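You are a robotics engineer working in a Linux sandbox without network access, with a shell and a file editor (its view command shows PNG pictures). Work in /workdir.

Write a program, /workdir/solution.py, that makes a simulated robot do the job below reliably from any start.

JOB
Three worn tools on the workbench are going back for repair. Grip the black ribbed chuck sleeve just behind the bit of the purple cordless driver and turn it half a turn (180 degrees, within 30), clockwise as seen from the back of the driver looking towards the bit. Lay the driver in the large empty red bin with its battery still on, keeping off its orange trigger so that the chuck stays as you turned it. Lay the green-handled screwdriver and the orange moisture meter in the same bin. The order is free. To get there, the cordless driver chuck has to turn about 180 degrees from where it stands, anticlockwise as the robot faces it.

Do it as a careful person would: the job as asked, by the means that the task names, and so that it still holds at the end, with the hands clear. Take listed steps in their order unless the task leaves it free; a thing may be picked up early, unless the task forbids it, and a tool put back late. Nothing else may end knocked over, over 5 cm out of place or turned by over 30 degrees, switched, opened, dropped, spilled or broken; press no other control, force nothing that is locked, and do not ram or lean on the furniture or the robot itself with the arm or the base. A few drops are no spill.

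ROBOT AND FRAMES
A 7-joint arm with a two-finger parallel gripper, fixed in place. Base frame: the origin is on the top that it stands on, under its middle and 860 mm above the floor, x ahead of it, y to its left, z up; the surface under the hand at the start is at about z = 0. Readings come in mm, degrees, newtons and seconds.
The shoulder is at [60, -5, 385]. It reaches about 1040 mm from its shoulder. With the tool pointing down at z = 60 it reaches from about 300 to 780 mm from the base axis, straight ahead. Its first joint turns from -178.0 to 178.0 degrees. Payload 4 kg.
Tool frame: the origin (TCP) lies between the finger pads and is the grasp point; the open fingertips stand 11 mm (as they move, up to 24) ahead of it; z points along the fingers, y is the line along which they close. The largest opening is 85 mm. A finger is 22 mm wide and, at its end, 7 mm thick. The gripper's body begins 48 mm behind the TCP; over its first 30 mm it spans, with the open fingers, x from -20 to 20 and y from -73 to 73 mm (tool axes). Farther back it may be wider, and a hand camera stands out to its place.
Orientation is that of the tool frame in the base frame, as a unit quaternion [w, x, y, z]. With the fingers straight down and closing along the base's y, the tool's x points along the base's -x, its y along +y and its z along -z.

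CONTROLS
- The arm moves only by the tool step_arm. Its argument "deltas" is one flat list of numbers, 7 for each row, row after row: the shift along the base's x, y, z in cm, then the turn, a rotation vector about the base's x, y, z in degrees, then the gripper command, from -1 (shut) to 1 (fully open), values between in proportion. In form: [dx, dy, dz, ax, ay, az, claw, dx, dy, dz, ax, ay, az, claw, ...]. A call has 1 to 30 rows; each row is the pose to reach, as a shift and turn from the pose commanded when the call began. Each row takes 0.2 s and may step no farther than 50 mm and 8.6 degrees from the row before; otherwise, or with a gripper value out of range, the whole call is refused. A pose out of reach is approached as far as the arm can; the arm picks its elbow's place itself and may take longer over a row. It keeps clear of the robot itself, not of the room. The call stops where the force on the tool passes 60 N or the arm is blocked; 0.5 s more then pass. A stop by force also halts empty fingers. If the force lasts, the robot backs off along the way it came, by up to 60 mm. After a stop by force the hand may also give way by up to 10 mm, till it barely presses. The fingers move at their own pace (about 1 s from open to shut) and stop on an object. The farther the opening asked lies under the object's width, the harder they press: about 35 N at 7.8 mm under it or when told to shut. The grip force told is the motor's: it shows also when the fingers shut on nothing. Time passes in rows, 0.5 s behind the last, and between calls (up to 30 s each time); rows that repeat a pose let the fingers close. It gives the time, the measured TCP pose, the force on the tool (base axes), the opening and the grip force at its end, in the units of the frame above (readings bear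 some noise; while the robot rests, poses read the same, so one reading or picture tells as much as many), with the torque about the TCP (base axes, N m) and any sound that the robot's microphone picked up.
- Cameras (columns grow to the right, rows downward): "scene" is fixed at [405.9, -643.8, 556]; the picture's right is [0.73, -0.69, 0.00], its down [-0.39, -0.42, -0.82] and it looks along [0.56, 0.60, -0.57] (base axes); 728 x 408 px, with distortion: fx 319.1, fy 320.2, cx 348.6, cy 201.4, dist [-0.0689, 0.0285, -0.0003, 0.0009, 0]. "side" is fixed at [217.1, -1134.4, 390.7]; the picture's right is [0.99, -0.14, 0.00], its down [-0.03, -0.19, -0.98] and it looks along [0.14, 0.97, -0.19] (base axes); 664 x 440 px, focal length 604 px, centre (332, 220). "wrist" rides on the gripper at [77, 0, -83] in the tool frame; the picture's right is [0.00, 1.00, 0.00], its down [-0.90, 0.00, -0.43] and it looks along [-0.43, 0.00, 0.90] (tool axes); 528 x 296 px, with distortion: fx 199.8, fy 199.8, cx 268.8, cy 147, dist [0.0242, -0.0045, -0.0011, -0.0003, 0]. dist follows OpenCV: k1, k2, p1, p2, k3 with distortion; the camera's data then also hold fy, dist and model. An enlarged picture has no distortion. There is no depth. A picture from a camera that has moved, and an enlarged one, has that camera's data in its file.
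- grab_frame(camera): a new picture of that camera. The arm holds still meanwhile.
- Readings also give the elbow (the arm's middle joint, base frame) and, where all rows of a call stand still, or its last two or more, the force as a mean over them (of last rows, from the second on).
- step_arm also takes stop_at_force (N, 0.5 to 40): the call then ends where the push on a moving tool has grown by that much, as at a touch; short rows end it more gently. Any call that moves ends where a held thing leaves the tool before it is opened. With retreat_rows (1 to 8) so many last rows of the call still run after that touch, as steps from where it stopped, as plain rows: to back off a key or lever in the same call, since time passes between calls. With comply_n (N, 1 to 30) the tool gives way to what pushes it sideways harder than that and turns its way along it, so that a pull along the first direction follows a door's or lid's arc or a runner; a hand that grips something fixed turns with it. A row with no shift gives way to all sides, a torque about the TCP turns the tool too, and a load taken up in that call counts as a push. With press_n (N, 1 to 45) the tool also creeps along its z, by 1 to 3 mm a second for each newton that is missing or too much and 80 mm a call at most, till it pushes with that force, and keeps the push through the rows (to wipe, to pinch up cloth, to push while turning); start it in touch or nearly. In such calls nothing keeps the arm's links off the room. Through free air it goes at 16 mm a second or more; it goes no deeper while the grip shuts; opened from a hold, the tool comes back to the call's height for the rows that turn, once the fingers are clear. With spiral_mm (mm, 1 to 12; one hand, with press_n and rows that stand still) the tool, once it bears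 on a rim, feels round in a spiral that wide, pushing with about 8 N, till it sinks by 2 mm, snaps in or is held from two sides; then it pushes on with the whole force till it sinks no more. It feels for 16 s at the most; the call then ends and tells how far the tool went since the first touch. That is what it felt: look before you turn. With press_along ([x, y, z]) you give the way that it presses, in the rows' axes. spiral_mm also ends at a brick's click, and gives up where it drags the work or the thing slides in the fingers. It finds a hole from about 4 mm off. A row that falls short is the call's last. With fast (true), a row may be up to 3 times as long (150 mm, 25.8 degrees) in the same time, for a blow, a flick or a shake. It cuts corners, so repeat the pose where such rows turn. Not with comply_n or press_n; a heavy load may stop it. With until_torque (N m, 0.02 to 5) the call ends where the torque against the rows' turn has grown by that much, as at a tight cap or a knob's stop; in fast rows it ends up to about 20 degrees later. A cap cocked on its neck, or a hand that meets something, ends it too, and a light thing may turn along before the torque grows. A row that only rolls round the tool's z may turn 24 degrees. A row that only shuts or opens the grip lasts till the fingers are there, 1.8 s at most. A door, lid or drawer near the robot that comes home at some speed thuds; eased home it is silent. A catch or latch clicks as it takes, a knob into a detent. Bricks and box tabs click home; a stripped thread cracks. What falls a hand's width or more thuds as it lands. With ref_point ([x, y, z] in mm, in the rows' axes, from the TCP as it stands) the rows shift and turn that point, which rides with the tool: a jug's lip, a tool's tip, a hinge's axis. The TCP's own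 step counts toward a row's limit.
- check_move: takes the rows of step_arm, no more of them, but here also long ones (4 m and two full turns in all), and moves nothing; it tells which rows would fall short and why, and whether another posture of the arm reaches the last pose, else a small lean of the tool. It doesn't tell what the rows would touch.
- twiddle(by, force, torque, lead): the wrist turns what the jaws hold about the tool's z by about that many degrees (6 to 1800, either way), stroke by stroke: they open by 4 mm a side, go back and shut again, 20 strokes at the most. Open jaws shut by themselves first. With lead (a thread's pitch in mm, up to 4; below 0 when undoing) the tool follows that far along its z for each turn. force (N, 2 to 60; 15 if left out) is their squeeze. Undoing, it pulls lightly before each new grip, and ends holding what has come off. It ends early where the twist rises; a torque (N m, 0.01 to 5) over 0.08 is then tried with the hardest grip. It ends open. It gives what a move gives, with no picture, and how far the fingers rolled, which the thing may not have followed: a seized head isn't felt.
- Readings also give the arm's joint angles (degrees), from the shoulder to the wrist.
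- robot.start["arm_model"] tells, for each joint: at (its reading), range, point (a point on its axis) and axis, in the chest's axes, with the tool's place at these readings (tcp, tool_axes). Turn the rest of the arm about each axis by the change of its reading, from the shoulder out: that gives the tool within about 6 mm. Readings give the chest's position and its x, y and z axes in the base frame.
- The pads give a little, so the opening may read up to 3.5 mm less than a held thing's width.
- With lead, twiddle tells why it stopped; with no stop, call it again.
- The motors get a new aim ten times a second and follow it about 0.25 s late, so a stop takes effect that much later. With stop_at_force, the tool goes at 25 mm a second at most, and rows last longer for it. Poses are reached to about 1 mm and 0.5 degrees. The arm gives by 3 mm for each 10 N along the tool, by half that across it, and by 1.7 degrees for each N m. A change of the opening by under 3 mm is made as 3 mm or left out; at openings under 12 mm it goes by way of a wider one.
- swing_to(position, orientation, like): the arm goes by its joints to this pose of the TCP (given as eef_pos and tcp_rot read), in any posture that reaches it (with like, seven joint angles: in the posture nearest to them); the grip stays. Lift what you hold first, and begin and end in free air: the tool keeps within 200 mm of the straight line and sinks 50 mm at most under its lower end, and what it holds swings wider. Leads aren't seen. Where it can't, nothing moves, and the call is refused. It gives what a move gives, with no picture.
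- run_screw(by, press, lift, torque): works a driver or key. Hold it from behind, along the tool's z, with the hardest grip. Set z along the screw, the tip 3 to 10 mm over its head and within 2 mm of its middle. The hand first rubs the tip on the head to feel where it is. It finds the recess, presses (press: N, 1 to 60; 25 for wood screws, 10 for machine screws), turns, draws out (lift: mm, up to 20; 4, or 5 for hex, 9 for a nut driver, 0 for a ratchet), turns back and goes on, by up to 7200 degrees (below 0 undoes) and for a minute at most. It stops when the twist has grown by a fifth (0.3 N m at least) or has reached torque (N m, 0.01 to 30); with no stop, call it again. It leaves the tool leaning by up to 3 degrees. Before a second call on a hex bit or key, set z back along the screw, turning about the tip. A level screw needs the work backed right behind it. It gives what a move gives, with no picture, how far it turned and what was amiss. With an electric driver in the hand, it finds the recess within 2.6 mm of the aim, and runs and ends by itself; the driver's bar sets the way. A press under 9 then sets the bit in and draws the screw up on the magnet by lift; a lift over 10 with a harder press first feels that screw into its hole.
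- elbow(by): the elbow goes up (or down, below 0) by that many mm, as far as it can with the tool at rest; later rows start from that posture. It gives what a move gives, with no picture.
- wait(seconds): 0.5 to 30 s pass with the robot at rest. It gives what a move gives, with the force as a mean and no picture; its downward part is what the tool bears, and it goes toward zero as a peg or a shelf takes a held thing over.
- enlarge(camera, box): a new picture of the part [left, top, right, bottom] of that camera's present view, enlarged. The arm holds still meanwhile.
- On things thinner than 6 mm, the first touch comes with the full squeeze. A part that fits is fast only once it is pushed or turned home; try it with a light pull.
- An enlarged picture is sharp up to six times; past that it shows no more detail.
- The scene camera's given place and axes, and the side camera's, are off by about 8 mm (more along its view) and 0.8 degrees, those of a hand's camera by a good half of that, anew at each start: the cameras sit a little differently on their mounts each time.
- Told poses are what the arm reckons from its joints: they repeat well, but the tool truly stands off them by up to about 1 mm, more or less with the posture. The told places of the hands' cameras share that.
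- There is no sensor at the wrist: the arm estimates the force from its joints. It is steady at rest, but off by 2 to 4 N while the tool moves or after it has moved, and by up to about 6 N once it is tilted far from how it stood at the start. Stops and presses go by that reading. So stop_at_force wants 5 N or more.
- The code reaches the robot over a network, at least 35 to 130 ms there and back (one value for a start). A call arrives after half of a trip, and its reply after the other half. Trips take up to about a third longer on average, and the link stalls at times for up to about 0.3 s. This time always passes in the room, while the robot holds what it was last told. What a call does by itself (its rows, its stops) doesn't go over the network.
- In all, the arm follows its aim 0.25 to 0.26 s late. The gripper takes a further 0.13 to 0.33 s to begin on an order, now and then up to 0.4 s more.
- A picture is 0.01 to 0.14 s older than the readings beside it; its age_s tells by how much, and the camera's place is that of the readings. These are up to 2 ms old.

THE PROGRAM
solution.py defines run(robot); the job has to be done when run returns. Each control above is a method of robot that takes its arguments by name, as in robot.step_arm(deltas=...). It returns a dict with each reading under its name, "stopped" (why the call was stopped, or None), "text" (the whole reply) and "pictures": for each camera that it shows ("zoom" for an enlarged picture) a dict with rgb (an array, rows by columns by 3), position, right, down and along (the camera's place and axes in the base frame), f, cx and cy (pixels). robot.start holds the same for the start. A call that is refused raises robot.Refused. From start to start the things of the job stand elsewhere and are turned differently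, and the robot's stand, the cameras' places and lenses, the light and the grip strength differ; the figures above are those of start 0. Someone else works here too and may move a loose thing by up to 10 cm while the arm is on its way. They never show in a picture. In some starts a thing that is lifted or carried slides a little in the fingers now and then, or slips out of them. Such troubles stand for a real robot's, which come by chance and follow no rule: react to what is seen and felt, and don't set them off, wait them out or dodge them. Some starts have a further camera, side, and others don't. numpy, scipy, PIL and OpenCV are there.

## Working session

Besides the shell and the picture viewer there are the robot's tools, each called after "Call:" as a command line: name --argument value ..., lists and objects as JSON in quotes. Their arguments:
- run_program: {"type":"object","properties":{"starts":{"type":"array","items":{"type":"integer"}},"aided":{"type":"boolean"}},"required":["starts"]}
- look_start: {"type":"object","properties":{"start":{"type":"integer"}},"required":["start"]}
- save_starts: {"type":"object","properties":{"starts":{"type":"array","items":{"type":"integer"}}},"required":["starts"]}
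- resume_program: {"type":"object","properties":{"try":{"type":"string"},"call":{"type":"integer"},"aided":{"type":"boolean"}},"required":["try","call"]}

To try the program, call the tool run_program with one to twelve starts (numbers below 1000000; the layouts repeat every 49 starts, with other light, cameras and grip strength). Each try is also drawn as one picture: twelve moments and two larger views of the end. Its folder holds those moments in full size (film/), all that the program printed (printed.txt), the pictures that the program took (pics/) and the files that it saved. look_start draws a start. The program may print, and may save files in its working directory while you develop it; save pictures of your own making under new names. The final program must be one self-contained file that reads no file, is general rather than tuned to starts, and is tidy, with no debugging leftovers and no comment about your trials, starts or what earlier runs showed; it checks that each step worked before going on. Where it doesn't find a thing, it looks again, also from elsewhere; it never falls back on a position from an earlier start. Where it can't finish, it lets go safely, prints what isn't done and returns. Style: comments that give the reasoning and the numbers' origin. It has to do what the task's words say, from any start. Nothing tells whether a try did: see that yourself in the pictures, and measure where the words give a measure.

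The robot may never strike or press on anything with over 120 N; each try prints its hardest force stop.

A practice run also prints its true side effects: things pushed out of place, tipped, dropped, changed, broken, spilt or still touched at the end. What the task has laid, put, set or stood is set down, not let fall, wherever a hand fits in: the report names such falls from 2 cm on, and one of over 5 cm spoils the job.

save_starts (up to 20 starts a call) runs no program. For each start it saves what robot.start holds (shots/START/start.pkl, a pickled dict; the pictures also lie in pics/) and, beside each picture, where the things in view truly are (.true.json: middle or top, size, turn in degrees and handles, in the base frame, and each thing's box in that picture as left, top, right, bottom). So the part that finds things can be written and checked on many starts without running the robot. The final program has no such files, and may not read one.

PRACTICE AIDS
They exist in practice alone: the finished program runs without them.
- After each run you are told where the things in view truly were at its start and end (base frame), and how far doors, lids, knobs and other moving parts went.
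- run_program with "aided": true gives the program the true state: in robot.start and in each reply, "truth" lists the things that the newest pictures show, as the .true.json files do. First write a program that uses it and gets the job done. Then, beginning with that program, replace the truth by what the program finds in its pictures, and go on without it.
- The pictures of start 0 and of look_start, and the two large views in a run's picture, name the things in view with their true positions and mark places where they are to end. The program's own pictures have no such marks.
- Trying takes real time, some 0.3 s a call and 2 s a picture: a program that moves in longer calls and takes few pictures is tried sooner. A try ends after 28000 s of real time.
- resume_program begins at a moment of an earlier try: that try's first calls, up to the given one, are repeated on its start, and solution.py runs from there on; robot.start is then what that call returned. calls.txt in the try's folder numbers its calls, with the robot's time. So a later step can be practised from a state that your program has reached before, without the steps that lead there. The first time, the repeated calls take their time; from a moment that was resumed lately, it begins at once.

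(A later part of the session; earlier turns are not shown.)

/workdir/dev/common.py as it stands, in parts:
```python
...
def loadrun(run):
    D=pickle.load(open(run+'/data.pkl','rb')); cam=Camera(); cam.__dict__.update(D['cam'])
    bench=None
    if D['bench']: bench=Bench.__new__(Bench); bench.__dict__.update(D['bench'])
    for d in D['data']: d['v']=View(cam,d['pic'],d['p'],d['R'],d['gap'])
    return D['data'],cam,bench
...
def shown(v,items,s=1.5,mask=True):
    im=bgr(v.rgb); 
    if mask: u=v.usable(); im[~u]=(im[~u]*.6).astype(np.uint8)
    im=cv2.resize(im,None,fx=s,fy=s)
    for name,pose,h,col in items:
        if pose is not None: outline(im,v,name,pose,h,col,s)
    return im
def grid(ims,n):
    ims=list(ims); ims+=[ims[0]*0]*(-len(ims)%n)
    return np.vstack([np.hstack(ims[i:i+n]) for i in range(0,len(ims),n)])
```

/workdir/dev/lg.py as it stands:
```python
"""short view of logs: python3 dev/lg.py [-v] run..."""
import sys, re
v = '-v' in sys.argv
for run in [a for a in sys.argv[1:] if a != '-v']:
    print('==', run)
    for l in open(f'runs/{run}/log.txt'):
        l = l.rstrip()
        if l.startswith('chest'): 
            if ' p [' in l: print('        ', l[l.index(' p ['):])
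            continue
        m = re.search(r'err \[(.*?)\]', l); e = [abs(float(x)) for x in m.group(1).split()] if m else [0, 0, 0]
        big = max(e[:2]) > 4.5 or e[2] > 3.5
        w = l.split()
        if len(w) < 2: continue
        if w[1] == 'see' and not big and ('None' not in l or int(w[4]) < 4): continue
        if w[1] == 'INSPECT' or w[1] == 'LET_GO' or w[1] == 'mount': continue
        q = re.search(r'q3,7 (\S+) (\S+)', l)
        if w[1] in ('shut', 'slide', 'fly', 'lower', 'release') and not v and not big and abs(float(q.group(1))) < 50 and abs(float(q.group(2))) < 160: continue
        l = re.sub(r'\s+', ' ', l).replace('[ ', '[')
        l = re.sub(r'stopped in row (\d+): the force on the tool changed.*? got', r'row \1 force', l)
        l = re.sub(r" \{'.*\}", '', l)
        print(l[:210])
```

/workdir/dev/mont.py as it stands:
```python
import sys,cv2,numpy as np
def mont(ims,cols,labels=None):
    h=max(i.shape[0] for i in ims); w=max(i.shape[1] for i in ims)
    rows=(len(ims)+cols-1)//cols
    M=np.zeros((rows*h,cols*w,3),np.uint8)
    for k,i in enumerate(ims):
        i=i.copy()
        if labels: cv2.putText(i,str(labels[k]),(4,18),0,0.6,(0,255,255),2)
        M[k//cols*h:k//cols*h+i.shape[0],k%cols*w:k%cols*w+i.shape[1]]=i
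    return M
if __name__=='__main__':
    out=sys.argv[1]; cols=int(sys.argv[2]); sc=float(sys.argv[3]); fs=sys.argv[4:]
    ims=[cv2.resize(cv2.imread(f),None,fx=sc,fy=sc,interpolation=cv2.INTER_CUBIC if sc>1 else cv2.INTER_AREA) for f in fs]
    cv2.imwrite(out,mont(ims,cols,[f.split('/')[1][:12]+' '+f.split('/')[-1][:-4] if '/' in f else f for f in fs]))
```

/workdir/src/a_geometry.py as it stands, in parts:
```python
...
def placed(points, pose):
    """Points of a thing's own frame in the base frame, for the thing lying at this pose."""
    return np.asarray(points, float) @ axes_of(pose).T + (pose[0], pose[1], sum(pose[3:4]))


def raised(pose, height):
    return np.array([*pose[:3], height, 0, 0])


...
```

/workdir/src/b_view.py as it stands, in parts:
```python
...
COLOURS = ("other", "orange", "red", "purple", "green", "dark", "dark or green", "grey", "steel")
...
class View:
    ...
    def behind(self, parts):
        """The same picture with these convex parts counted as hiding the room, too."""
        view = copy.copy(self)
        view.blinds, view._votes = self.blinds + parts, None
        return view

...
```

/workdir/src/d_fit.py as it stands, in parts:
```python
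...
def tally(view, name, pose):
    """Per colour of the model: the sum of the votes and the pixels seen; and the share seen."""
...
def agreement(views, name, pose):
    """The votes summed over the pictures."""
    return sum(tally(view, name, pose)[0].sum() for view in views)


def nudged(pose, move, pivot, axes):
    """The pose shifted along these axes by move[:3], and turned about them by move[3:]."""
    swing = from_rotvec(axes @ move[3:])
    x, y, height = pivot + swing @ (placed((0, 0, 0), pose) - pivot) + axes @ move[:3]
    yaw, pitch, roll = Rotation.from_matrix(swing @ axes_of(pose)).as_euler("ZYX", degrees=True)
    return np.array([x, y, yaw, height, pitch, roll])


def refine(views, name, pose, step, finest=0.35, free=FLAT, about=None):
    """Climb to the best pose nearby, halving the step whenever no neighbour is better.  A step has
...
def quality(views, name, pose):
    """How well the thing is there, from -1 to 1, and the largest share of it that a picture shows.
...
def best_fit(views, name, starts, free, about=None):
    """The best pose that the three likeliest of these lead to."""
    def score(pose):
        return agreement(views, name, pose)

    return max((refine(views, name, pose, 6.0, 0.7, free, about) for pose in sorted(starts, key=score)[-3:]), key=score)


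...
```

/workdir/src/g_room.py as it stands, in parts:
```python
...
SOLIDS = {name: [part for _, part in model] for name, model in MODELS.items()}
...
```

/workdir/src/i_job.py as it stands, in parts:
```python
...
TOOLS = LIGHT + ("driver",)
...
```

```bash
cd /workdir && python3 dev/lg.py 029_start3 029_start31 029_start33 029_start35
```

```text
== 029_start3
 0 SURVEY #0
 10 see bin pic 0 [523.7 528.6 -142.3] err [-8.2 -4.5 -0.3]
 21 see driver pic 2 [153.3 845. -134.7] err [-7.3 -3.9 0.3] z34 tilt90
 96 WORK PLACE 44.13812381736419 [493. 476.7 -141.3] [6] 5s
 96 CARRY #45 score 9 meter spot [38 0] az 0 lean -38 open 76 way 1 to [315.7 409.4 142.4] target [225.7 409.4 142.4]
 132 see meter pic 18 [321.4 406.9 142.4] err [-6.3 -2.2 0.4] z14 tilt0
 137 shut p [286.3 433.5 26. ] att [142.2 -38. 0.1] F [-1.4, 0.0, 2.0] gap 56.2 q3,7 -44 14 M [0.04, 0.22, 0.14] err [-6.1 -0.8 0.4] z14 tilt0
 137 SLID meter by 33 [-35.1 11. ] expected z 14 err [22.1 -9.1 5.6] z14 tilt0
 137 see meter pic 19 [304.2 430.7 147.6] err [22.1 -9.1 5.6] z14 tilt0
 137 slide p [286.3 433.5 26. ] att [142.2 -38. 0.1] F [-1.4, 0.0, 2.0] gap 56.2 q3,7 -44 14 M [0.04, 0.22, 0.14] err [-2.8 -17.7 5.6] z14 tilt0
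 143 fly p [183.8 424.5 64.5] att [136.8 -38.1 -0.1] F [-1.9, -0.2, -1.7] gap 56.2 q3,7 -47 3 M [0.14, -0.06, 0.28] err [-2.1 -17.4 5.2] z53 tilt0
 143 SLID meter by -57 [60.1 -13.4] expected z 40 err [17.8 5.1 -21.7] z53 tilt0
 143 see meter pic 20 [195.5 406.4 115.3] err [17.8 5.1 -21.7] z53 tilt0
 148 lower p [184.7 425. 37.5] att [137. -37.9 0.3] F [-1.7, -0.4, 0.1] gap 56.2 q3,7 -46 3 M [0.25, 0.31, 0.24] err [-2.2 -16.2 5.2] z25 tilt0
 172 DRAG #69 score 24 bin spot [148. 46.7] az 90 lean 0 open 30 way 2 to [493. 476.7 -141.3] target None
 185 shut p [432. 391.1 75.6] att [-52. 0.4 0.3] F [-1.6, -0.9, -0.3] gap 3.9 q3,7 52 -57 M [0.31, -0.09, -0.08] err [1.5 0.9 0.2]
 188 slide p [407.2 348.5 75.7] att [-51.4 -0.1 -0. ] F [-0.4, -1.0, 0.4] gap 3.9 q3,7 51 -48 M [0.4, 0.14, -0.12] err [0.6 1.1 -0.3]
 190 release p [407.2 348.5 75.7] att [-51.4 -0.1 -0. ] F [-1.1, -1.2, 0.3] gap 30.0 q3,7 51 -48 M [0.39, 0.11, -0.12]
 206 CARRY #83 score 19 screwdriver spot [34 0] az 0 lean -13 open 54 way 1 to [153.1 181.5 39. ] target [575.4 403.9 128.7]
 232 fly p [553.7 430.3 121. ] att [128.7 -12.9 0.3] F [-1.2, -0.5, -0.4] gap 29.2 q3,7 -53 56 M [0.08, 0.14, 0.1] err [-2.5 -1.6 2.9] z128 tilt37
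 232 see screwdriver pic 28 None
 239 lower p [553.3 431.5 34.4] att [128.6 -12.9 0. ] F [-1.6, 1.5, 5.4] gap 29.2 q3,7 -50 54 M [-0.06, 0.29, -0.08] err [-0.6 -0.2 -1.6] z22 tilt7
 241 release p [553.3 431.3 34.5] att [128.6 -12.8 0.1] F [0.5, -0.9, 1.1] gap 46.0 q3,7 -50 54 M [0.19, 0.41, -0.04]
 254 CARRY #105 score 9 meter spot [8 0] az 0 lean 0 open 76 way 1 to [212.2 399. 134.5] target [562.5 510.5 -51.3]
 309 DRAG #129 score 25 driver spot [110 85] az 0 lean 0 open 57 way 2 to [133.9 677.5 -134.7] target None
 450 TURN_CHUCK #158
 499 CARRY #179 score 11 driver spot [0 -2] az 84 lean 0 open 72 way 9 to [118.5 578.1 -94.7] target [434.6 432. 33.7]
 636 DRAG #211 score 23 bin spot [148. 0.] az 90 lean 0 open 30 way 2 to [520.4 503.9 -141.3] target None
 670 END turned 180.2765851765332 true 177.9 home [519.4 518.4 -141.8] cpu 66
== 029_start31
 0 SURVEY #0
 78 WORK PLACE 43.15471806922372 [695.6 -29.4 -179.7] [5] 3s
 78 DRAG #38 score 24 bin spot [148. 46.7] az 90 lean 0 open 30 way 2 to [695.6 -29.4 -179.7] target None
 131 CARRY #52 score 14 screwdriver spot [15 0] az 0 lean -13 open 44 way 1 to [469.9 -88.2 100.8] target [787.9 -75.3 -134.7]
 158 see bin pic 21 [690.2 -31.8 -179.7] err [5.8 2.8 0.3]
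 184 CARRY #76 score 16 meter spot [38 0] az 180 lean 13 open 76 way 1 to [370.9 392. -1.6] target [761.6 -1.8 -161.2]
 214 HEARD heard: thud #89
 214 stop: stopped in row 22: the held thing left the tool; the commanded pose is now the measured one p [521.4, 335.6, 96.9] F [-0.8, 0.3, 2.0] q [31.7, 57.1, 5.1, 76.1, -21.9, 52.2, 117.2] gap 36.0
 214 TROUBLE the arm stopped at [521. 336. 97.]: stopped in row 22: the held thing left the tool; the commanded pose is now the measured one
 225 EXAMINE #94 bin
 240 EXAMINE #100 meter
 252 ASKEW meter pic 30 None flat [487.3 377.8 -21.6 0. ] true [489.0, 378.0, 14.0] tilt 0 [0.0, 28.0] 1s
 252 CARRY #112 score 16 meter spot [-10 0] az 0 lean 0 open 76 way 3 to [475.3 353.8 -21.6] target [758.4 -2.8 19. ]
 273 stop: stopped in row 19: the held thing left the tool; the commanded pose is now the measured one p [602.4, 253.2, 67.6] F [1.0, -0.1, 0.9] q [15.9, 62.7, -18.6, 71.4, 22.1, 49.3, -45.6] gap 10.8
 273 TROUBLE the arm stopped at [602. 253. 68.]: stopped in row 19: the held thing left the tool; the commanded pose is now the measured one
 282 EXAMINE #128 bin
 288 EXAMINE #131 meter
 300 ASKEW meter pic 37 None flat [585.6 275.3 -9.6 0. ] true [587.0, 276.0, 14.0] tilt 0 [0.0, 28.0] 1s
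 300 CARRY #143 score 23 meter spot [8 0] az 180 lean 0 open 76 way 1 to [585.6 275.3 -9.6] target [761.4 -0.7 -161. ]
 317 shut p [595.3 274. 24.8] att [170.8 -0.2 -0.1] F [0.2, 0.8, 1.6] gap 56.0 q3,7 -56 107 M [0.0, -0.06, -0.08] err [0.4 0.4 0.7] z14 tilt0
 317 slide p [595.3 274. 24.8] att [170.8 -0.2 -0.1] F [0.2, 0.8, 1.6] gap 56.0 q3,7 -56 107 M [0.0, -0.06, -0.08] err [0.4 0. 0.7] z14 tilt0
 327 SLID meter by 19 [-3.2 0. ] expected z 112 err [1.4 0.7 0.9] z91 tilt4
 345 DRAG #165 score 25 driver spot [110 85] az 0 lean 0 open 57 way 2 to [602.9 410.1 -179.7] target None
 357 shut p [589.6 400.1 42.6] att [179.9 0.3 0.2] F [0.0, 0.5, 1.0] gap 38.0 q3,7 -62 117 M [0.15, -0.12, 0.03] err [1.6 1. 0.3] z34 tilt90
 446 slide p [495.7 328.5 41.6] att [-179.9 -0.3 -0.3] F [4.8, 4.5, 2.9] gap 38.0 q3,7 -62 96 M [-0.06, 0.11, -0.17] err [2.1 0.7 0.4] z34 tilt90
 449 release p [495.8 328.5 41.7] att [-179.9 -0.2 -0.2] F [1.5, 1.2, 1.5] gap 57.2 q3,7 -62 96 M [-0.13, 0.23, -0.09]
 460 TURN_CHUCK #191
 505 CARRY #212 score 14 driver spot [0 -2] az 84 lean -12 open 72 way 6 to [540.7 360.7 -178.8] target [621.3 -27.5 -2. ]
 585 see driver pic 49 [620.9 -24.1 -3.6] err [-5.2 3.6 -0.7] z140 tilt89
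 585 see bin pic 49 [695.8 -24. 179.5] err [0.2 -5. -0.5]
 594 lower p [628.6 -30.9 46.1] att [82. -12.1 -0.6] F [-3.9, 0.7, 6.5] gap 43.9 q3,7 20 84 M [-0.02, 0.31, -0.03] turned 180 true 175.9 err [-7.4 3. 0.2] z38 tilt90
 605 DRAG #239 score 23 bin spot [148. 23.3] az 90 lean 0 open 30 way 2 to [787.6 -11.4 -180. ] target None
 652 slide p [635.8 -34.9 76.1] att [-90.2 -0.1 -0.6] F [-8.6, -1.8, 4.9] gap 4.0 q3,7 50 -51 M [0.31, -0.16, -0.02] turned 180 true 175.9 err [0.4 0.7 -0.1]
 654 release p [635.7 -34.9 76.1] att [-90.2 -0.2 -0.5] F [-0.8, -1.1, 1.9] gap 30.1 q3,7 50 -51 M [0.35, -0.19, -0.04] turned 180 true 175.9
 661 END turned 179.74603417306457 true 175.9 home [793.6 -1.4 -179.7] cpu 46
== 029_start33
 0 SURVEY #0
 10 see driver pic 0 [703.3 489.9 179.7] err [-4.3 -4.9 -0.3] z34 tilt90
 76 WORK PLACE 34.41550468602456 [681.7 -35.9 85.8] [0] 5s
 76 CARRY #38 score 24 screwdriver spot [15 0] az 0 lean 0 open 54 way 1 to [398.6 220.1 -39.5] target [398.6 220.1 -69.5]
 136 DRAG #59 score 24 bin spot [-20. 168.] az 180 lean 0 open 30 way 2 to [681.7 -35.9 85.8] target None
 170 CARRY #73 score 24 screwdriver spot [15 0] az 0 lean -13 open 54 way 1 to [401.7 220.6 -70.9] target [793.6 1.5 140.6]
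 198 see bin pic 26 [680.2 -32. 85.1] err [4.9 2.1 -0.9]
 226 CARRY #96 score 13 meter spot [8 0] az 0 lean 0 open 76 way 3 to [455. 373.8 -43.1] target [672.3 25.8 -50.4]
 258 stop: row 5 force p [681.1, 19.4, 34.5] F [1.5, 0.0, 1.0] q [-6.2, 68.4, -16.8, 63.5, 19.1, 51.2, -62.9] gap 56.2
 269 DRAG #118 score 25 driver spot [110 85] az 0 lean 0 open 57 way 2 to [604.5 410.2 180. ] target None
 282 shut p [591.4 400.1 42.3] att [-179.9 0.1 0.2] F [-0.8, -1.0, 2.7] gap 37.8 q3,7 -60 118 M [0.26, -0.2, 0.0] err [-0.5 1.5 -0. ] z34 tilt90
 372 slide p [498.7 329.1 41.7] att [179.8 -0.6 -0.1] F [4.2, 4.2, 5.8] gap 37.8 q3,7 -57 97 M [-0.09, -0.3, 0.02] err [0.4 0.8 0.2] z34 tilt90
 374 release p [498.7 329.1 41.8] att [179.8 -0.6 -0.1] F [3.6, 0.7, 1.8] gap 57.3 q3,7 -57 97 M [-0.08, 0.3, 0.2]
 380 TURN_CHUCK #142
 425 CARRY #163 score 17 driver spot [0 -2] az 264 lean 24 open 72 way 4 to [569.2 372.1 163.6] target [676.2 -106.9 84.6]
 507 DRAG #187 score 19 bin spot [-20. 168.] az 180 lean 0 open 30 way 2 to [815.7 -45.6 85.6] target None
 579 END turned 180.1736791102147 true 180.4 home [821.7 -35.9 85.8] cpu 47
== 029_start35
 0 SURVEY #0
 6 see bin pic 0 [8.7 -907.6 -89.8] err [-12.6 -9.7 0.2]
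 17 see driver pic 2 [496.3 -802.4 91.3] err [-3.4 -11.3 1.3] z34 tilt90
 83 WORK PLACE 36.561786828521704 [-28.4 -629.6 -90.3] [3] 7s
 83 CARRY #42 score 12 meter spot [8 0] az 0 lean 0 open 76 way 1 to [66. -609.4 -128.9] target [276. -609.4 -128.9]
 148 DRAG #63 score 20 bin spot [-148. -23.3] az 270 lean 0 open 30 way 2 to [-28.4 -629.6 -90.3] target None
 186 CARRY #77 score 18 screwdriver spot [-8 0] az 180 lean -13 open 54 way 1 to [45.6 -315. 74. ] target [-52. -678.1 -35.9]
 210 see screwdriver pic 28 [-49.5 -680.1 -34.3] err [4.7 -0.6 0.7] z100 tilt3
 217 lower p [-63.5 -669.7 32.1] att [144.1 -13.1 0.3] F [1.1, 0.2, 1.3] gap 32.4 q3,7 -16 -110 M [-0.05, 0.31, -0.12] err [5.3 -0.5 -0.3] z20 tilt7
 233 CARRY #99 score 12 meter spot [8 0] az 0 lean 13 open 76 way 1 to [275.6 -612.2 -128.8] target [-121.9 -709.3 -48.9]
 255 fly p [-117.3 -715.3 127.4] att [-48.6 13.2 0.2] F [1.3, -0.3, -1.3] gap 55.9 q3,7 -52 47 M [0.07, 0.27, -0.22] err [-0.1 0.4 0.1] z113 tilt6
 263 lower p [-115.1 -716.3 32.1] att [-48.6 12.5 -0.1] F [2.4, -0.2, 4.5] gap 55.9 q3,7 -51 47 M [0.32, 0.56, -0.26] err [-2.5 -0.5 0.1] z19 tilt1
 266 release p [-114.6 -715.6 31.7] att [-48.5 12.3 -0.1] F [1.4, 0.9, 1.2] gap 70.5 q3,7 -50 47 M [0.02, 0.11, -0.2]
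 275 DRAG #120 score 13 driver spot [110 85] az 180 lean 10 open 57 way 2 to [303.1 -636.4 90.3] target None
 475 TURN_CHUCK #158
 541 CARRY #191 score 17 driver spot [0 -2] az 264 lean 24 open 72 way 8 to [278.9 -600.1 34. ] target [-32.9 -563.1 -94.1]
 555 shut p [306.3 -638.2 37.2] att [-7. 23.6 0.1] F [2.0, 6.8, 1.6] gap 44.0 q3,7 -59 50 M [-0.71, 0.33, -0.43] turned 180 true 172.5 err [-2. -0.9 -0.5] z34 tilt90
 680 DRAG #225 score 19 bin spot [-148. -23.3] az 270 lean 0 open 30 way 2 to [-5. -889.3 -90.1] target None
 796 END turned 179.84646473928194 true 172.5 home [-0.4 -895.3 -90.3] cpu 54
```

```bash
cd /workdir && cat dev/common.py | head -70; cat dev/r6.py; cat dev/q3.py; cat src/b_view.py
```

```text
import pickle,sys,time,glob
import numpy as np
np.set_printoptions(precision=2,suppress=True,linewidth=200)
for f in sorted(glob.glob('src/[a-z]_*.py')): exec(compile(open(f).read(),f,'exec'))
from mont import mont
def load(run):
    D=pickle.load(open(run+'/data.pkl','rb')); cam=Camera(); T={}
    for d in D:
        for t in d.get('truth') or []: T[t['name']]=t
        d['T']=dict(T)
        if d['tag']!='hand': d['v']=View(cam,d['pic'],np.array(d['eef']),from_quaternion(d['rot']),d['gap'])
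    return D,cam
RUNS=['runs/009_start%d'%s for s in (7,9,10,24,33,37)]
def bgr(a): return np.clip(a,0,255).astype(np.uint8)[:,:,::-1].copy()
def loadc(run):
    D,cam=load(run); w,m=pickle.load(open('dev/calib.pkl','rb'))[run]; cam.wood=w; cam.set_mount(m); return D,cam
def tpose(T,n):
    if n=='driver':
        c=T['cordless driver chuck']; a=bearing(c['axis']); return compose((c['pivot'][0],c['pivot'][1],a),(-99,-85,0))
    if n=='meter':
        t=T['moisture meter']; return np.array([*t['centre'][:2],wrap(t['yaw']+90)])
    if n=='screwdriver':
        t=T['cross screwdriver']; return np.array([*t['handles'][0][:2],t['yaw']])
    t=T['bad parts bin']; return np.array([*t['top'][:2],t['yaw']])
def ortho(v,pose,z,xr,yr,s=3,step=20):
    gx,gy=np.meshgrid(np.arange(xr[0],xr[1],1/s),np.arange(yr[1],yr[0],-1/s))
    im=bgr(v.sample(v.rgb,placed(np.dstack([gx,gy,gx*0+z]),pose))*1.15)
    for x in range(xr[0],xr[1],step):
        for y in range(yr[1],yr[0],-step):
            cv2.circle(im,(int((x-xr[0])*s),int((yr[1]-y)*s)),2 if x%100==0 and y%100==0 else 1,(0,0,255) if x==0 or y==0 else (0,255,255),-1)
    cv2.putText(im,'z%d cam %s'%(z,placed(v.place,inverse(pose)).round()),(4,14),0,.5,(255,0,0),1)
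    return im
def loadrun(run):
    D=pickle.load(open(run+'/data.pkl','rb')); cam=Camera(); cam.__dict__.update(D['cam'])
    bench=None
    if D['bench']: bench=Bench.__new__(Bench); bench.__dict__.update(D['bench'])
    for d in D['data']: d['v']=View(cam,d['pic'],d['p'],d['R'],d['gap'])
    return D['data'],cam,bench
def outline(im,v,name,pose,h,col,s):
    for c,part in MODELS[name]:
        uv=np.clip((v.project(placed(part,pose)+h*Z)+.5)*s,-5000,5000).astype(np.int32)
        cv2.polylines(im,[cv2.convexHull(uv)],True,col,1)
def shown(v,items,s=1.5,mask=True):
    im=bgr(v.rgb); 
    if mask: u=v.usable(); im[~u]=(im[~u]*.6).astype(np.uint8)
    im=cv2.resize(im,None,fx=s,fy=s)
    for name,pose,h,col in items:
        if pose is not None: outline(im,v,name,pose,h,col,s)
    return im
def grid(ims,n):
    ims=list(ims); ims+=[ims[0]*0]*(-len(ims)%n)
    return np.vstack([np.hstack(ims[i:i+n]) for i in range(0,len(ims),n)])
# python3 dev/r6.py run:pic ...   true green / fit red
from common import *
ims=[]; cache={}
for a in sys.argv[1:]:
    run,k=a.split(':'); k=int(k)
    if run not in cache: cache[run]=loadrun('runs/'+run)
    d=cache[run][0][k]; it=[]
    for name,last,h,r,aa,poses,held in d.get('located',[]):
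        it+=[(name,d['true'][name],h,(0,255,0)),(name,r,h,(0,0,255))]
        if d['true'][name] is not None:
            v=d['v']
            if name=='bin': v=v.behind([placed(part,poses[t])+(max(d['p'][2]-37,0) if t==held else 4)*Z for t in TOOLS if t in poses for part in SOLIDS[t]])
            s,c,seen=tally(v,name,d['true'][name],h)
            print(a,name,'quality at truth',np.array(quality([v],name,d['true'][name],h)),'seen %.2f'%seen,{COLOURS[i]:(round(s[i]/c[i],2),int(c[i])) for i in range(len(c)) if c[i]})
    im=shown(d['v'],it,1.2); cv2.putText(im,a,(5,20),0,.6,(255,0,0),2); ims.append(im)
cv2.imwrite('dev/m1.png',grid(ims,2))
from common import *
ims=[]
for c in pickle.load(open('dev/inhand.pkl','rb')):
    cam=Camera(); cam.__dict__.update(c['cam']); v=View(cam,c['pic'],c['p'],c['R'],c['gap']); n=c['name']
    t=time.time(); e=raised(c['pose'],c['h']); u,s=find_in_hand(v,n,e,c['p'],c['R']); t=time.time()-t
    au,as_=agreement([v],n,u),agreement([v],n,s)
    cen={'driver':(0,0,34),'meter':(0,0,14),'screwdriver':(53,0,15)}[n]
    down=(placed(cen,e)-placed(cen,s))[2]
    gain=(as_-au)/max(as_,1)
    if abs(c['slid'])>2.5 or abs(c['tilt'])>2 or gain>0.04 or abs(down)>3:
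        print(c['run'][1:].replace('_start','/'),c['k'],n[0],'true %3.0f/%3d'%(c['slid'],c['tilt']),'fit %3.0f'%down,s[4:].round(),'gain %.2f q %.2f %.2f'%(gain,quality([v],n,u)[0],quality([v],n,s)[0]),'err',compose(inverse(c['true']),u[:3]).round(),compose(inverse(c['true']),np.r_[placed(MIDDLE[n],s)[:2],s[2]]).round(),'%.1fs'%t)


# ------------------------------------------------------------------------------------------
# Pictures
# ------------------------------------------------------------------------------------------

COLOURS = ("other", "orange", "red", "purple", "green", "dark", "dark or green", "grey", "steel")


class Camera:
    """What holds for all pictures of the wrist camera and is learnt from the first ones."""

    def __init__(self):
        self.shift = np.zeros(3)      # true minus told place, in the camera's axes
        self.tilt = np.eye(3)         # turn from the told axes to the true ones
        self.wood = np.zeros(3)       # log colour of the bench: the reference for light and cast

    def set_mount(self, values):
        self.shift, self.tilt = np.array(values[:3]), from_rotvec(values[3:])


def ramp(value, low, high):
    """0 up to low, 1 from high on."""
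    return np.clip((value - low) / (high - low), 0, 1)


class View:
    """One wrist picture without distortion, with the pixels that the hand hides marked."""

    def __init__(self, camera, picture, p, R, gap):
        self.camera = camera
        self.focal = np.array([picture["f"], picture.get("fy", picture["f"])], float)
        self.centre = np.array([picture["cx"], picture["cy"]], float)
        self.told_place = np.array(picture["position"], float)
        self.told_axes = np.array([picture[k] for k in ("right", "down", "along")], float)
        rgb = np.asarray(picture["rgb"], np.float32)
        seen = np.ones(rgb.shape[:2], np.float32)
        if picture.get("dist") is not None:
            K = np.array([[self.focal[0], 0, self.centre[0]], [0, self.focal[1], self.centre[1]], [0, 0, 1]])
            rgb, seen = (cv2.undistort(a, K, np.array(picture["dist"], float)) for a in (rgb, seen))
        self.rgb = rgb
        self.in_frame = seen > 0.99
        self.blinds = [part @ R.T + p for part in finger_parts(gap)]
        self._votes = None

    def behind(self, parts):
        """The same picture with these convex parts counted as hiding the room, too."""
        view = copy.copy(self)
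        view.blinds, view._votes = self.blinds + parts, None
        return view

    def forget(self):
        """Drop what was worked out with an earlier wood colour or mount."""
        self._votes = None

    @property
    def place(self):
        return self.told_place + self.camera.shift @ self.told_axes

    @property
    def axes(self):
        return self.camera.tilt @ self.told_axes

    def project(self, points):
        c = (points - self.place) @ self.axes.T
        return c[..., :2] / np.maximum(c[..., 2:], 5) * self.focal + self.centre

    def on_plane(self, pixels, height):
        """Where the rays through these pixels meet the level plane at this height."""
        flat = (np.asarray(pixels, float) - self.centre) / self.focal
        rays = np.concatenate([flat, np.ones_like(flat[..., :1])], -1) @ self.axes
        return self.place + rays * (height - self.place[2]) / np.minimum(rays[..., 2:], -1e-3)

    def usable(self, margin=3):
        """Pixels that show the room; the margin, in mm at the fingers, is for the mount's error."""
        hidden = np.zeros(self.in_frame.shape, np.uint8)
        for part in self.blinds:
            corners = np.clip(self.project(part), -3000, 3000).astype(np.int32)
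            cv2.fillConvexPoly(hidden, cv2.convexHull(corners), 1)
        grow = 2 * int(margin * self.focal[0] / 100) + 1      # the fingers are 100 mm away
        return self.in_frame & (cv2.dilate(hidden, np.ones((grow, grow), np.uint8)) == 0)

    def log_colour(self, blur=0.7):
        """Per pixel: log brightness, log red/green and log blue/green."""
        r, g, b = np.log(cv2.GaussianBlur(self.rgb, (0, 0), blur) + 8).transpose(2, 0, 1)
        return np.dstack([(r + g + b) / 3, r - g, b - g])

    def votes(self):
        """For each of COLOURS, an image from -1 (surely not) to 1 (surely); 0 where hidden.

        The limits lie halfway between the colours' clusters, measured against the bench's wood."""
        if self._votes is None:
            light, red, blue = (self.log_colour() - self.camera.wood).transpose(2, 0, 1)
            cool = 0.88 * blue - 0.48 * red       # along the line from wood (0) to grey (0.25)
            rosy = 0.88 * red + 0.48 * blue       # across it
            grey = ramp(cool, 0.06, 0.18) * ramp(-abs(rosy), -0.17, -0.07)
            dark = grey * ramp(-light, 0.1, 0.4)
            green = ramp(-rosy, 0.09, 0.21) * ramp(-blue, -0.27, -0.15)
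            warm = ramp(-blue - 0.3 * red, -0.11, -0.05)      # parts orange from red, even in a glare
            share = {
                "other": np.full(light.shape, 0.5),
                "orange": ramp(red + 0.2 * blue, 0.045, 0.11) * warm,
                "red": ramp(red, 0.12, 0.3) * (1 - warm) * ramp(-blue, -0.34, -0.26),
                "purple": ramp(rosy, 0.06, 0.16) * ramp(cool, 0.08, 0.24),
                "green": green * ramp(-light, -0.05, 0.15),
                "dark": dark,
                "dark or green": np.minimum(dark + green, 1) * ramp(-light, 0.05, 0.3),
                "grey": grey,
                "steel": 0.5 + 0.5 * ramp(cv2.morphologyEx(grey, cv2.MORPH_TOPHAT, np.ones((17, 17))), 0.1, 0.6),
            }
            usable = self.usable()
            self._votes = np.array([cv2.GaussianBlur(2 * share[c] - 1, (0, 0), 0.8) * usable
                                    for c in COLOURS], np.float32), usable
        return self._votes

    def sample(self, image, points, outside=0):
        """The image's values where these points, an array of rows by columns by 3, appear."""
        uv = self.project(points).astype(np.float32)
        return cv2.remap(image, uv, None, cv2.INTER_LINEAR, borderValue=(outside,) * 4)
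```

```bash
cd /workdir && cat > dev/r6.py <<'EOF'
# python3 dev/r6.py run:pic ...   true green / fit red
from common import *
ims=[]; cache={}
for a in sys.argv[1:]:
    run,k=a.split(':'); k=int(k)
    if run not in cache: cache[run]=loadrun('runs/'+run)
    d=cache[run][0][k]; it=[]
    for name,last,h,r,aa,poses,held in d.get('located',[]):
        it+=[(name,d['true'][name],h,(0,255,0)),(name,r,h,(0,0,255))]
        at=d['true'][name] if d['true'][name] is not None else r if r is not None else last
        if at is not None:
            v=d['v']
            if name=='bin': v=v.behind([placed(part,poses[t])+(max(d['p'][2]-37,0) if t==held else 4)*Z for t in TOOLS if t in poses for part in SOLIDS[t]])
            s,c,seen=tally(v,name,raised(at,h))
            print(a,name,'quality at truth',np.array(quality([v],name,raised(at,h))),'seen %.2f'%seen,{COLOURS[i]:(round(s[i]/c[i],2),int(c[i])) for i in range(len(c)) if c[i]})
    if d.get('askew') and d['askew'][2] is not None: it.append((d['askew'][0],d['askew'][2],0,(255,0,255)))
    im=shown(d['v'],it,1.2); cv2.putText(im,a,(5,20),0,.6,(255,0,0),2); ims.append(im)
cv2.imwrite('dev/m1.png',grid(ims,2))
EOF
python3 dev/r6.py 029_start3:18 029_start3:19 029_start3:20 029_start3:28
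```

```text
029_start3:18 meter quality at truth [0.47 1.  ] seen 1.00 {'orange': (np.float64(0.57), 5600), 'dark': (np.float64(0.25), 630), 'grey': (np.float64(0.15), 1253)}
029_start3:19 meter quality at truth [0.37 0.79] seen 0.79 {'orange': (np.float64(0.61), 4444), 'dark': (np.float64(0.38), 799), 'grey': (np.float64(-0.35), 738)}
029_start3:20 meter quality at truth [0.04 0.91] seen 0.91 {'orange': (np.float64(0.27), 5349), 'dark': (np.float64(-0.21), 722), 'grey': (np.float64(-1.0), 1005)}
029_start3:28 screwdriver quality at truth [-0.19  0.82] seen 0.82 {'green': (np.float64(-0.47), 1734), 'dark or green': (np.float64(-0.21), 2674), 'steel': (np.float64(0.0), 2655)}
029_start3:28 bin quality at truth [0.71 0.41] seen 0.41 {'red': (np.float64(0.71), 83294)}
```

View /workdir/dev/m1.png

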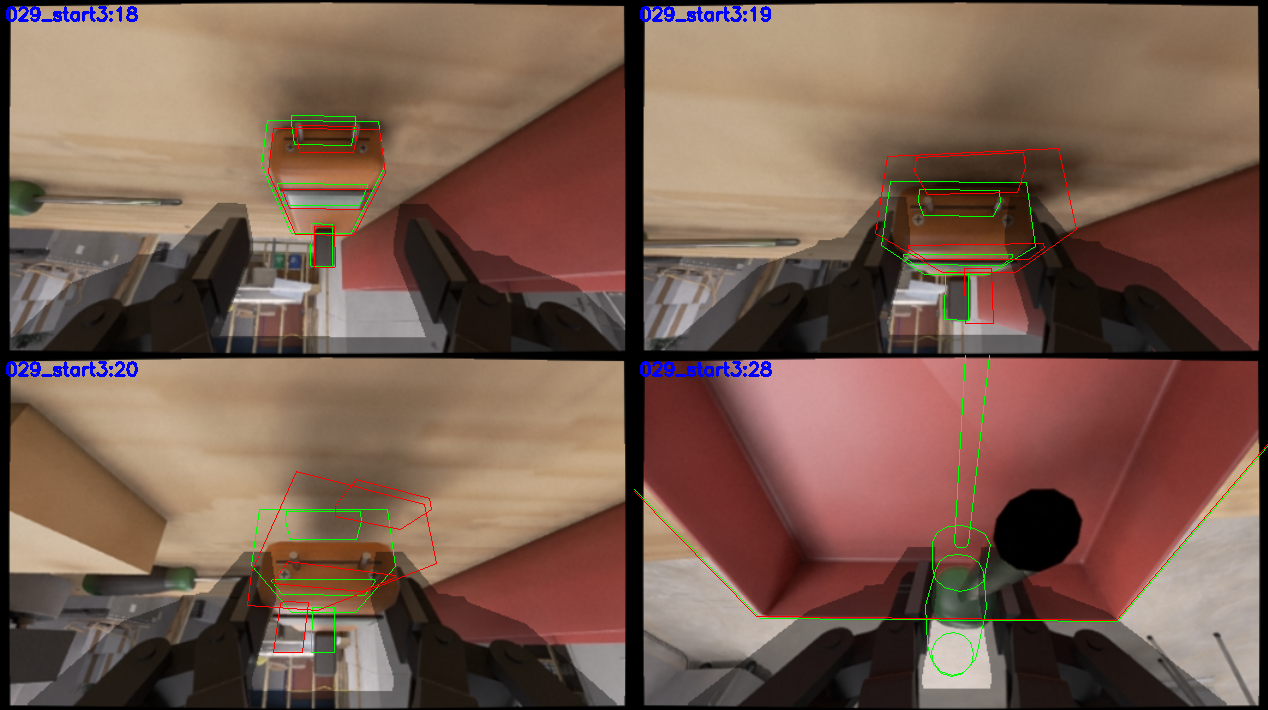

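```bash
cd /workdir && for f in runs/02[3-9]_*/log.txt; do awk -v f=$f '/CARRY/{g=$0; sub(/.*score/,"",g); sub(/way.*/,"",g)} / fly /{t=$0; sub(/.*\] z/,"z",t); gp=$0; sub(/.*gap /,"",gp); sub(/ .*/,"",gp); p=$0; sub(/\] att.*/,"",p); n=split(p,a," "); if (g !~ /driver spot \[ ?0 -2/) print substr(f,6,11), g, "gap",gp, "tcp", a[n], t}' $f; done | sed 's/  */ /g' | sort -k3,3 -k5,6 | awk '{$2="";print}' | head -90; cat dev/q2.py
```

```text
025_start9/  meter spot [-10 0] az 0 lean -13 open 76 gap 56.1 tcp 108.3 z97 tilt0
025_start9/  meter spot [-10 0] az 0 lean -13 open 76 gap 56.1 tcp 108.4 z97 tilt1
025_start9/  meter spot [-10 0] az 0 lean -13 open 76 gap 56.1 tcp 108.4 z98 tilt0
025_start9/  meter spot [-10 0] az 0 lean -13 open 76 gap 56.1 tcp 108.5 z97 tilt0
025_start9/  meter spot [-10 0] az 0 lean -13 open 76 gap 56.1 tcp 108.7 z97 tilt0
025_start9/  meter spot [-10 0] az 0 lean -13 open 76 gap 56.1 tcp 108.7 z97 tilt1
025_start9/  meter spot [-10 0] az 0 lean -13 open 76 gap 56.1 tcp 108.7 z98 tilt1
025_start9/  meter spot [-10 0] az 0 lean -13 open 76 gap 56.1 tcp 108.9 z97 tilt0
025_start9/  meter spot [-10 0] az 0 lean -13 open 76 gap 56.1 tcp 108.9 z98 tilt1
025_start9/  meter spot [-10 0] az 0 lean -13 open 76 gap 56.1 tcp 109.1 z98 tilt0
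025_start9/  meter spot [-10 0] az 0 lean -13 open 76 gap 56.1 tcp 109.2 z97 tilt0
025_start9/  meter spot [-10 0] az 0 lean -13 open 76 gap 56.1 tcp 109.2 z98 tilt0
025_start9/  meter spot [-10 0] az 0 lean -13 open 76 gap 56.1 tcp 109.3 z98 tilt1
025_start9/  meter spot [-10 0] az 0 lean -13 open 76 gap 56.1 tcp 109.4 z98 tilt0
025_start9/  meter spot [-10 0] az 0 lean -13 open 76 gap 56.1 tcp 109.7 z98 tilt0
025_start9/  meter spot [-10 0] az 0 lean -13 open 76 gap 56.1 tcp 44.5 z33 tilt0
025_start9/  meter spot [-10 0] az 0 lean -13 open 76 gap 56.1 tcp 44.8 z33 tilt3
025_start9/  meter spot [-10 0] az 0 lean -13 open 76 gap 56.1 tcp 45. z33 tilt3
025_start9/  meter spot [-10 0] az 0 lean -13 open 76 gap 56.1 tcp 45.1 z33 tilt3
025_start9/  meter spot [-10 0] az 0 lean -13 open 76 gap 56.1 tcp 45.2 z33 tilt2
025_start9/  meter spot [-10 0] az 0 lean -13 open 76 gap 56.1 tcp 45.3 z32 tilt6
025_start9/  meter spot [-10 0] az 0 lean -13 open 76 gap 56.1 tcp 45.5 z34 tilt1
025_start9/  meter spot [-10 0] az 0 lean -13 open 76 gap 56.1 tcp 45.9 z33 tilt4
025_start9/  meter spot [-10 0] az 0 lean -13 open 76 gap 56.1 tcp 46. z34 tilt2
025_start9/  meter spot [-10 0] az 0 lean -13 open 76 gap 56.1 tcp 46.2 z33 tilt7
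025_start9/  meter spot [-10 0] az 0 lean -13 open 76 gap 56.1 tcp 46.2 z34 tilt3
025_start9/  meter spot [-10 0] az 0 lean -13 open 76 gap 56.1 tcp 46.2 z34 tilt7
025_start9/  meter spot [-10 0] az 0 lean -13 open 76 gap 56.1 tcp 46.7 z35 tilt2
025_start9/  meter spot [-10 0] az 0 lean -13 open 76 gap 56.1 tcp 46.8 z34 tilt5
025_start9/  meter spot [-10 0] az 0 lean -13 open 76 gap 56.1 tcp 46.8 z34 tilt7
028_start33  meter spot [-10 0] az 0 lean 0 open 76 gap 56.2 tcp 105. z76 tilt0
023_start0/  meter spot [24 0] az 180 lean 13 open 76 gap 56.1 tcp 109. z98 tilt0
025_start10  meter spot [24 0] az 180 lean 0 open 76 gap 56.0 tcp 108.4 z97 tilt1
025_start10  meter spot [24 0] az 180 lean 0 open 76 gap 56.0 tcp 108.9 z98 tilt1
025_start10  meter spot [24 0] az 180 lean 0 open 76 gap 56.0 tcp 69.5 z61 tilt6
025_start7/  meter spot [24 0] az 0 lean 0 open 76 gap 56.1 tcp 104.8 z91 tilt5
028_start2/  meter spot [24 0] az 180 lean 0 open 76 gap 56.0 tcp 112.6 z102 tilt1
025_start24  meter spot [38 0] az 180 lean 13 open 76 gap 56.1 tcp 109.7 z98 tilt0
025_start9/  meter spot [38 0] az 0 lean -13 open 66 gap 56.1 tcp 44.9 z34 tilt0
028_start3/  meter spot [38 0] az 0 lean -38 open 76 gap 56.6 tcp 45.6 z34 tilt0
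028_start31  meter spot [38 0] az 0 lean -13 open 76 gap 56.0 tcp 68.5 z58 tilt0
028_start9/  meter spot [38 0] az 0 lean -26 open 66 gap 56.1 tcp 114.2 z103 tilt0
029_start3/  meter spot [38 0] az 0 lean -38 open 76 gap 56.2 tcp 64.5 z53 tilt0
023_start11  meter spot [8 0] az 0 lean 0 open 76 gap 56.0 tcp 109.3 z97 tilt0
023_start4/  meter spot [8 0] az 0 lean 0 open 76 gap 56.1 tcp 109. z97 tilt1
023_start4/  meter spot [8 0] az 0 lean 0 open 76 gap 56.1 tcp 44.2 z33 tilt0
023_start7/  meter spot [8 0] az 0 lean 0 open 76 gap 56.1 tcp 45.5 z34 tilt0
025_start1/  meter spot [8 0] az 180 lean 0 open 76 gap 56.0 tcp 109.3 z99 tilt0
025_start16  meter spot [8 0] az 0 lean 0 open 76 gap 56.0 tcp 108.7 z98 tilt0
025_start3/  meter spot [8 0] az 0 lean -13 open 76 gap 56.2 tcp 49.3 z38 tilt0
025_start3/  meter spot [8 0] az 0 lean 0 open 76 gap 56.2 tcp 105.7 z95 tilt0
025_start35  meter spot [8 0] az 0 lean 0 open 76 gap 55.9 tcp 104.7 z93 tilt0
025_start35  meter spot [8 0] az 0 lean 0 open 76 gap 55.9 tcp 45.3 z19 tilt0
025_start37  meter spot [8 0] az 180 lean 0 open 76 gap 56.1 tcp 109.1 z98 tilt1
025_start5/  meter spot [8 0] az 0 lean 0 open 76 gap 55.9 tcp 109.2 z97 tilt0
025_start7/  meter spot [8 0] az 0 lean 0 open 76 gap 56.1 tcp 45.6 z34 tilt1
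028_start23  meter spot [8 0] az 180 lean 13 open 76 gap 56.3 tcp 109.4 z98 tilt0
028_start25  meter spot [8 0] az 180 lean 13 open 76 gap 56.1 tcp 112.7 z101 tilt0
028_start31  meter spot [8 0] az 0 lean 13 open 76 gap 56.0 tcp 113.1 z96 tilt11
028_start39  meter spot [8 0] az 0 lean 0 open 76 gap 56.0 tcp 108.7 z95 tilt4
028_start39  meter spot [8 0] az 0 lean 0 open 76 gap 56.0 tcp 44.9 z34 tilt1
029_start3/  meter spot [8 0] az 0 lean 0 open 76 gap 56.2 tcp 110.8 z100 tilt0
029_start31  meter spot [8 0] az 180 lean 0 open 76 gap 56.0 tcp 122.5 z91 tilt4
029_start33  meter spot [8 0] az 0 lean 0 open 76 gap 56.2 tcp 126.8 z113 tilt4
029_start35  meter spot [8 0] az 0 lean 0 open 76 gap 55.9 tcp 51.4 z40 tilt0
029_start35  meter spot [8 0] az 0 lean 13 open 76 gap 55.9 tcp 127.4 z113 tilt6
029_start35  screwdriver spot [-8 0] az 180 lean -13 open 54 gap 33.2 tcp 113.5 z100 tilt3
023_start0/  screwdriver spot [15 0] az 0 lean -13 open 54 gap 33.5 tcp 106. z92 tilt0
023_start11  screwdriver spot [15 0] az 0 lean 0 open 54 gap 33.3 tcp 103.1 z90 tilt1
023_start4/  screwdriver spot [15 0] az 0 lean 0 open 54 gap 33.3 tcp 46.8 z35 tilt0
023_start4/  screwdriver spot [15 0] az 0 lean -13 open 54 gap 33.7 tcp 104.8 z91 tilt1
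025_start1/  screwdriver spot [15 0] az 0 lean -26 open 54 gap 33.2 tcp 49.8 z35 tilt1
025_start1/  screwdriver spot [15 0] az 0 lean 0 open 54 gap 33.2 tcp 102.6 z90 tilt1
025_start16  screwdriver spot [15 0] az 0 lean 0 open 54 gap 33.1 tcp 102.4 z90 tilt1
025_start16  screwdriver spot [15 0] az 0 lean 0 open 54 gap 33.1 tcp 46.6 z35 tilt0
025_start3/  screwdriver spot [15 0] az 0 lean -13 open 54 gap 33.5 tcp 96.8 z112 tilt34
025_start37  screwdriver spot [15 0] az 180 lean 0 open 54 gap 32.8 tcp 102.7 z91 tilt0
025_start5/  screwdriver spot [15 0] az 0 lean -13 open 44 gap 33.1 tcp 104.7 z90 tilt4
025_start5/  screwdriver spot [15 0] az 0 lean 0 open 54 gap 33.1 tcp 47.7 z35 tilt0
025_start7/  screwdriver spot [15 0] az 180 lean 13 open 54 gap 32.6 tcp 103.8 z90 tilt0
025_start9/  screwdriver spot [15 0] az 0 lean 0 open 54 gap 33.3 tcp 94.2 z82 tilt1
025_start9/  screwdriver spot [15 0] az 0 lean 0 open 54 gap 33.6 tcp 47.1 z35 tilt0
028_start2/  screwdriver spot [15 0] az 180 lean 26 open 54 gap 33.2 tcp 113.5 z100 tilt0
028_start23  screwdriver spot [15 0] az 0 lean -13 open 54 gap 33.2 tcp 116.8 z103 tilt1
028_start25  screwdriver spot [15 0] az 180 lean 38 open 54 gap 32.3 tcp 112.3 z97 tilt4
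028_start31  screwdriver spot [15 0] az 0 lean 0 open 44 gap 33.1 tcp 102.8 z91 tilt2
028_start33  screwdriver spot [15 0] az 0 lean 0 open 54 gap 33.1 tcp 62.3 z50 tilt1
028_start33  screwdriver spot [15 0] az 180 lean 0 open 54 gap 32.8 tcp 110.1 z99 tilt1
028_start39  screwdriver spot [15 0] az 0 lean 0 open 54 gap 33.2 tcp 110.8 z99 tilt2
028_start9/  screwdriver spot [15 0] az 0 lean -13 open 54 gap 33.6 tcp 112.1 z98 tilt0
# in-hand slip fit on recorded pictures
from common import *
TN=dict(driver='cordless driver',meter='moisture meter',screwdriver='cross screwdriver')
C=dict(driver=None,meter=(0,0,14),screwdriver=None)
cases=[]
for run in sorted(glob.glob('runs/02[358]*/data.pkl')):
    D,cam,bench=loadrun(run[:-9]); n=0
    for k,x in enumerate(D):
        for l in x.get('located',[])[:1]:
            if l[6] and l[6]!='bin' and l[2]>12:
                n+=1
                if n<8:
                    t=x['T'][TN[l[6]]]; z0=dict(driver=34,meter=14,screwdriver=15)[l[6]]
                    v=x['v']; v.rgb=v.rgb.astype(np.uint8).astype(np.float32)
                    cases.append(dict(run=run[5:-9],k=k,name=l[6],pose=l[1],h=l[2],p=x['p'],R=x['R'],gap=x['gap'],pic=x['pic'],cam=cam,true=x['true'][l[6]],slid=l[2]+z0-t['centre'][2],tilt=t['tilt']-90*(l[6]=='driver'),t=t,chuck=x['T'].get('cordless driver chuck')))
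pickle.dump([{**c,'cam':c['cam'].__dict__} for c in cases],open('dev/inhand.pkl','wb')); print(len(cases))
print(cases[0]['t'])
```

```bash
cd /workdir && cat > dev/q3.py <<'EOF'
# in-hand fit on recorded pictures (lifted looks)
from common import *
TN=dict(driver='cordless driver',meter='moisture meter',screwdriver='cross screwdriver')
import itertools
for run in sorted(glob.glob(sys.argv[1]+'/data.pkl')):
    D,cam,bench=loadrun(run[:-9]); n=0
    for k,x in enumerate(D):
        for l in x.get('located',[])[:1]:
            if l[6] and l[6]!='bin' and l[2]>12 and n<8 and TN[l[6]] in x['T']:
                n+=1; name=l[6]; t=x['T'][TN[name]]; v=x['v']; e=raised(l[1],l[2]); p,R=x['p'],x['R']
                cen={'driver':(0,0,34),'meter':(0,0,14),'screwdriver':(53,0,15)}[name]
                slid=l[2]+cen[2]-t['centre'][2]; tilt=t['tilt']-90*(name=='driver')
                u=refine([v],name,e,3.0); out=[]
                slips=[nudged(e,np.array([0,0,d,0,s,0]),p,R) for d in range(0,33,8) for s in range(-40,41,8)]
                show=abs(slid)>4 or abs(tilt)>4
                for free in ([0,1,2,4,5],[0,2,4]):
                    s=best_fit([v],name,slips,free,(p,R)); g=agreement([v],name,s)/max(agreement([v],name,u),1)
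                    out.append('fit %3.0f %s x%.2f q%.2f'%((placed(cen,e)-placed(cen,s))[2],s[4:].round(),g,quality([v],name,s)[0])); show|=g>1.15
                if show: print(run[6:-9].replace('_start','/'),k,name[0],'true %3.0f/%3d q%.2f |'%(slid,tilt,quality([v],name,u)[0]),' | '.join(out))
EOF
python3 dev/q3.py 'runs/02[3589]*'
```

```text
25/3 31 s true -29/ 34 q0.29 | fit -31 [-36.  -1.] x4.59 q0.50 | fit -27 [-40.  -0.] x2.76 q0.13
25/35 20 m true  15/  0 q0.35 | fit  15 [-1.  0.] x1.58 q0.70 | fit  15 [-1.  0.] x1.58 q0.70
25/35 48 d true   5/ -2 q0.72 | fit   4 [-0.  2.] x1.08 q0.83 | fit   5 [-0.  2.] x1.06 q0.83
25/5 45 d true   8/ -1 q0.65 | fit  18 [ 1. -7.] x1.18 q0.87 | fit  18 [ 1. -7.] x1.18 q0.87
25/7 37 m true   3/  5 q0.77 | fit   1 [-2.  0.] x1.01 q0.77 | fit  -0 [ 0. -0.] x0.98 q0.74
25/7 46 d true   6/ -1 q0.67 | fit  18 [ 1. -8.] x1.11 q0.83 | fit  17 [ 1. -7.] x1.12 q0.83
28/25 32 d true   7/  0 q0.74 | fit   6 [0. 0.] x1.02 q0.77 | fit   7 [ 0. -1.] x0.96 q0.74
28/3 20 m true  -0/  0 q0.58 | fit  -2 [-1. -0.] x1.22 q0.66 | fit  -2 [-1.  0.] x1.22 q0.66
28/31 33 m true   6/ 11 q0.64 | fit   4 [-7. -0.] x1.09 q0.70 | fit   5 [-7.  0.] x1.09 q0.70
28/31 42 d true  31/  3 q0.33 | fit  32 [-0.  3.] x1.88 q0.77 | fit  32 [-0.  3.] x1.84 q0.76
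28/31 54 d true   5/ -1 q0.60 | fit  17 [ 1. -6.] x1.21 q0.83 | fit  17 [ 1. -6.] x1.21 q0.83
28/33 37 m true  18/  0 q0.19 | fit  18 [0. 0.] x2.53 q0.63 | fit  18 [0. 0.] x2.53 q0.63
28/33 46 d true  23/  1 q0.36 | fit  23 [-0.  1.] x1.91 q0.84 | fit  24 [-0.  1.] x1.89 q0.82
28/33 54 d true   5/  0 q0.79 | fit   5 [-0.  0.] x1.06 q0.87 | fit  11 [-0.  3.] x1.04 q0.87
28/33 62 d true   6/  2 q0.79 | fit   9 [-0.  4.] x1.04 q0.85 | fit   9 [-0.  4.] x1.04 q0.85
28/39 46 d true   6/ -1 q0.65 | fit  15 [ 0. -4.] x1.22 q0.92 | fit  15 [ 0. -4.] x1.20 q0.91
29/3 20 m true -13/  0 q0.45 | fit -57 [ 60. -13.] x2.87 q0.54 | fit -58 [66. 12.] x1.47 q0.40
29/3 28 s true -21/ 37 q0.10 | fit -22 [-38.  -0.] x8.34 q0.09 | fit -18 [-36.  -0.] x7.27 q0.08
29/31 21 s true   1/  5 q0.83 | fit   3 [ 5. -0.] x1.04 q0.83 | fit   3 [ 5. -0.] x1.03 q0.83
29/31 40 m true  21/  4 q0.09 | fit  19 [-3.  0.] x5.61 q0.73 | fit  20 [-3.  0.] x5.54 q0.72
29/31 49 d true   6/ -1 q0.73 | fit   5 [0. 0.] x1.01 q0.75 | fit   4 [-0.  0.] x1.01 q0.75
29/33 26 s true   3/  5 q0.81 | fit   4 [5. 0.] x1.02 q0.82 | fit  -2 [1. 0.] x0.90 q0.70
29/35 33 m true   3/  6 q0.70 | fit   1 [-3.  0.] x1.01 q0.71 | fit   0 [-3.  0.] x1.01 q0.70
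```

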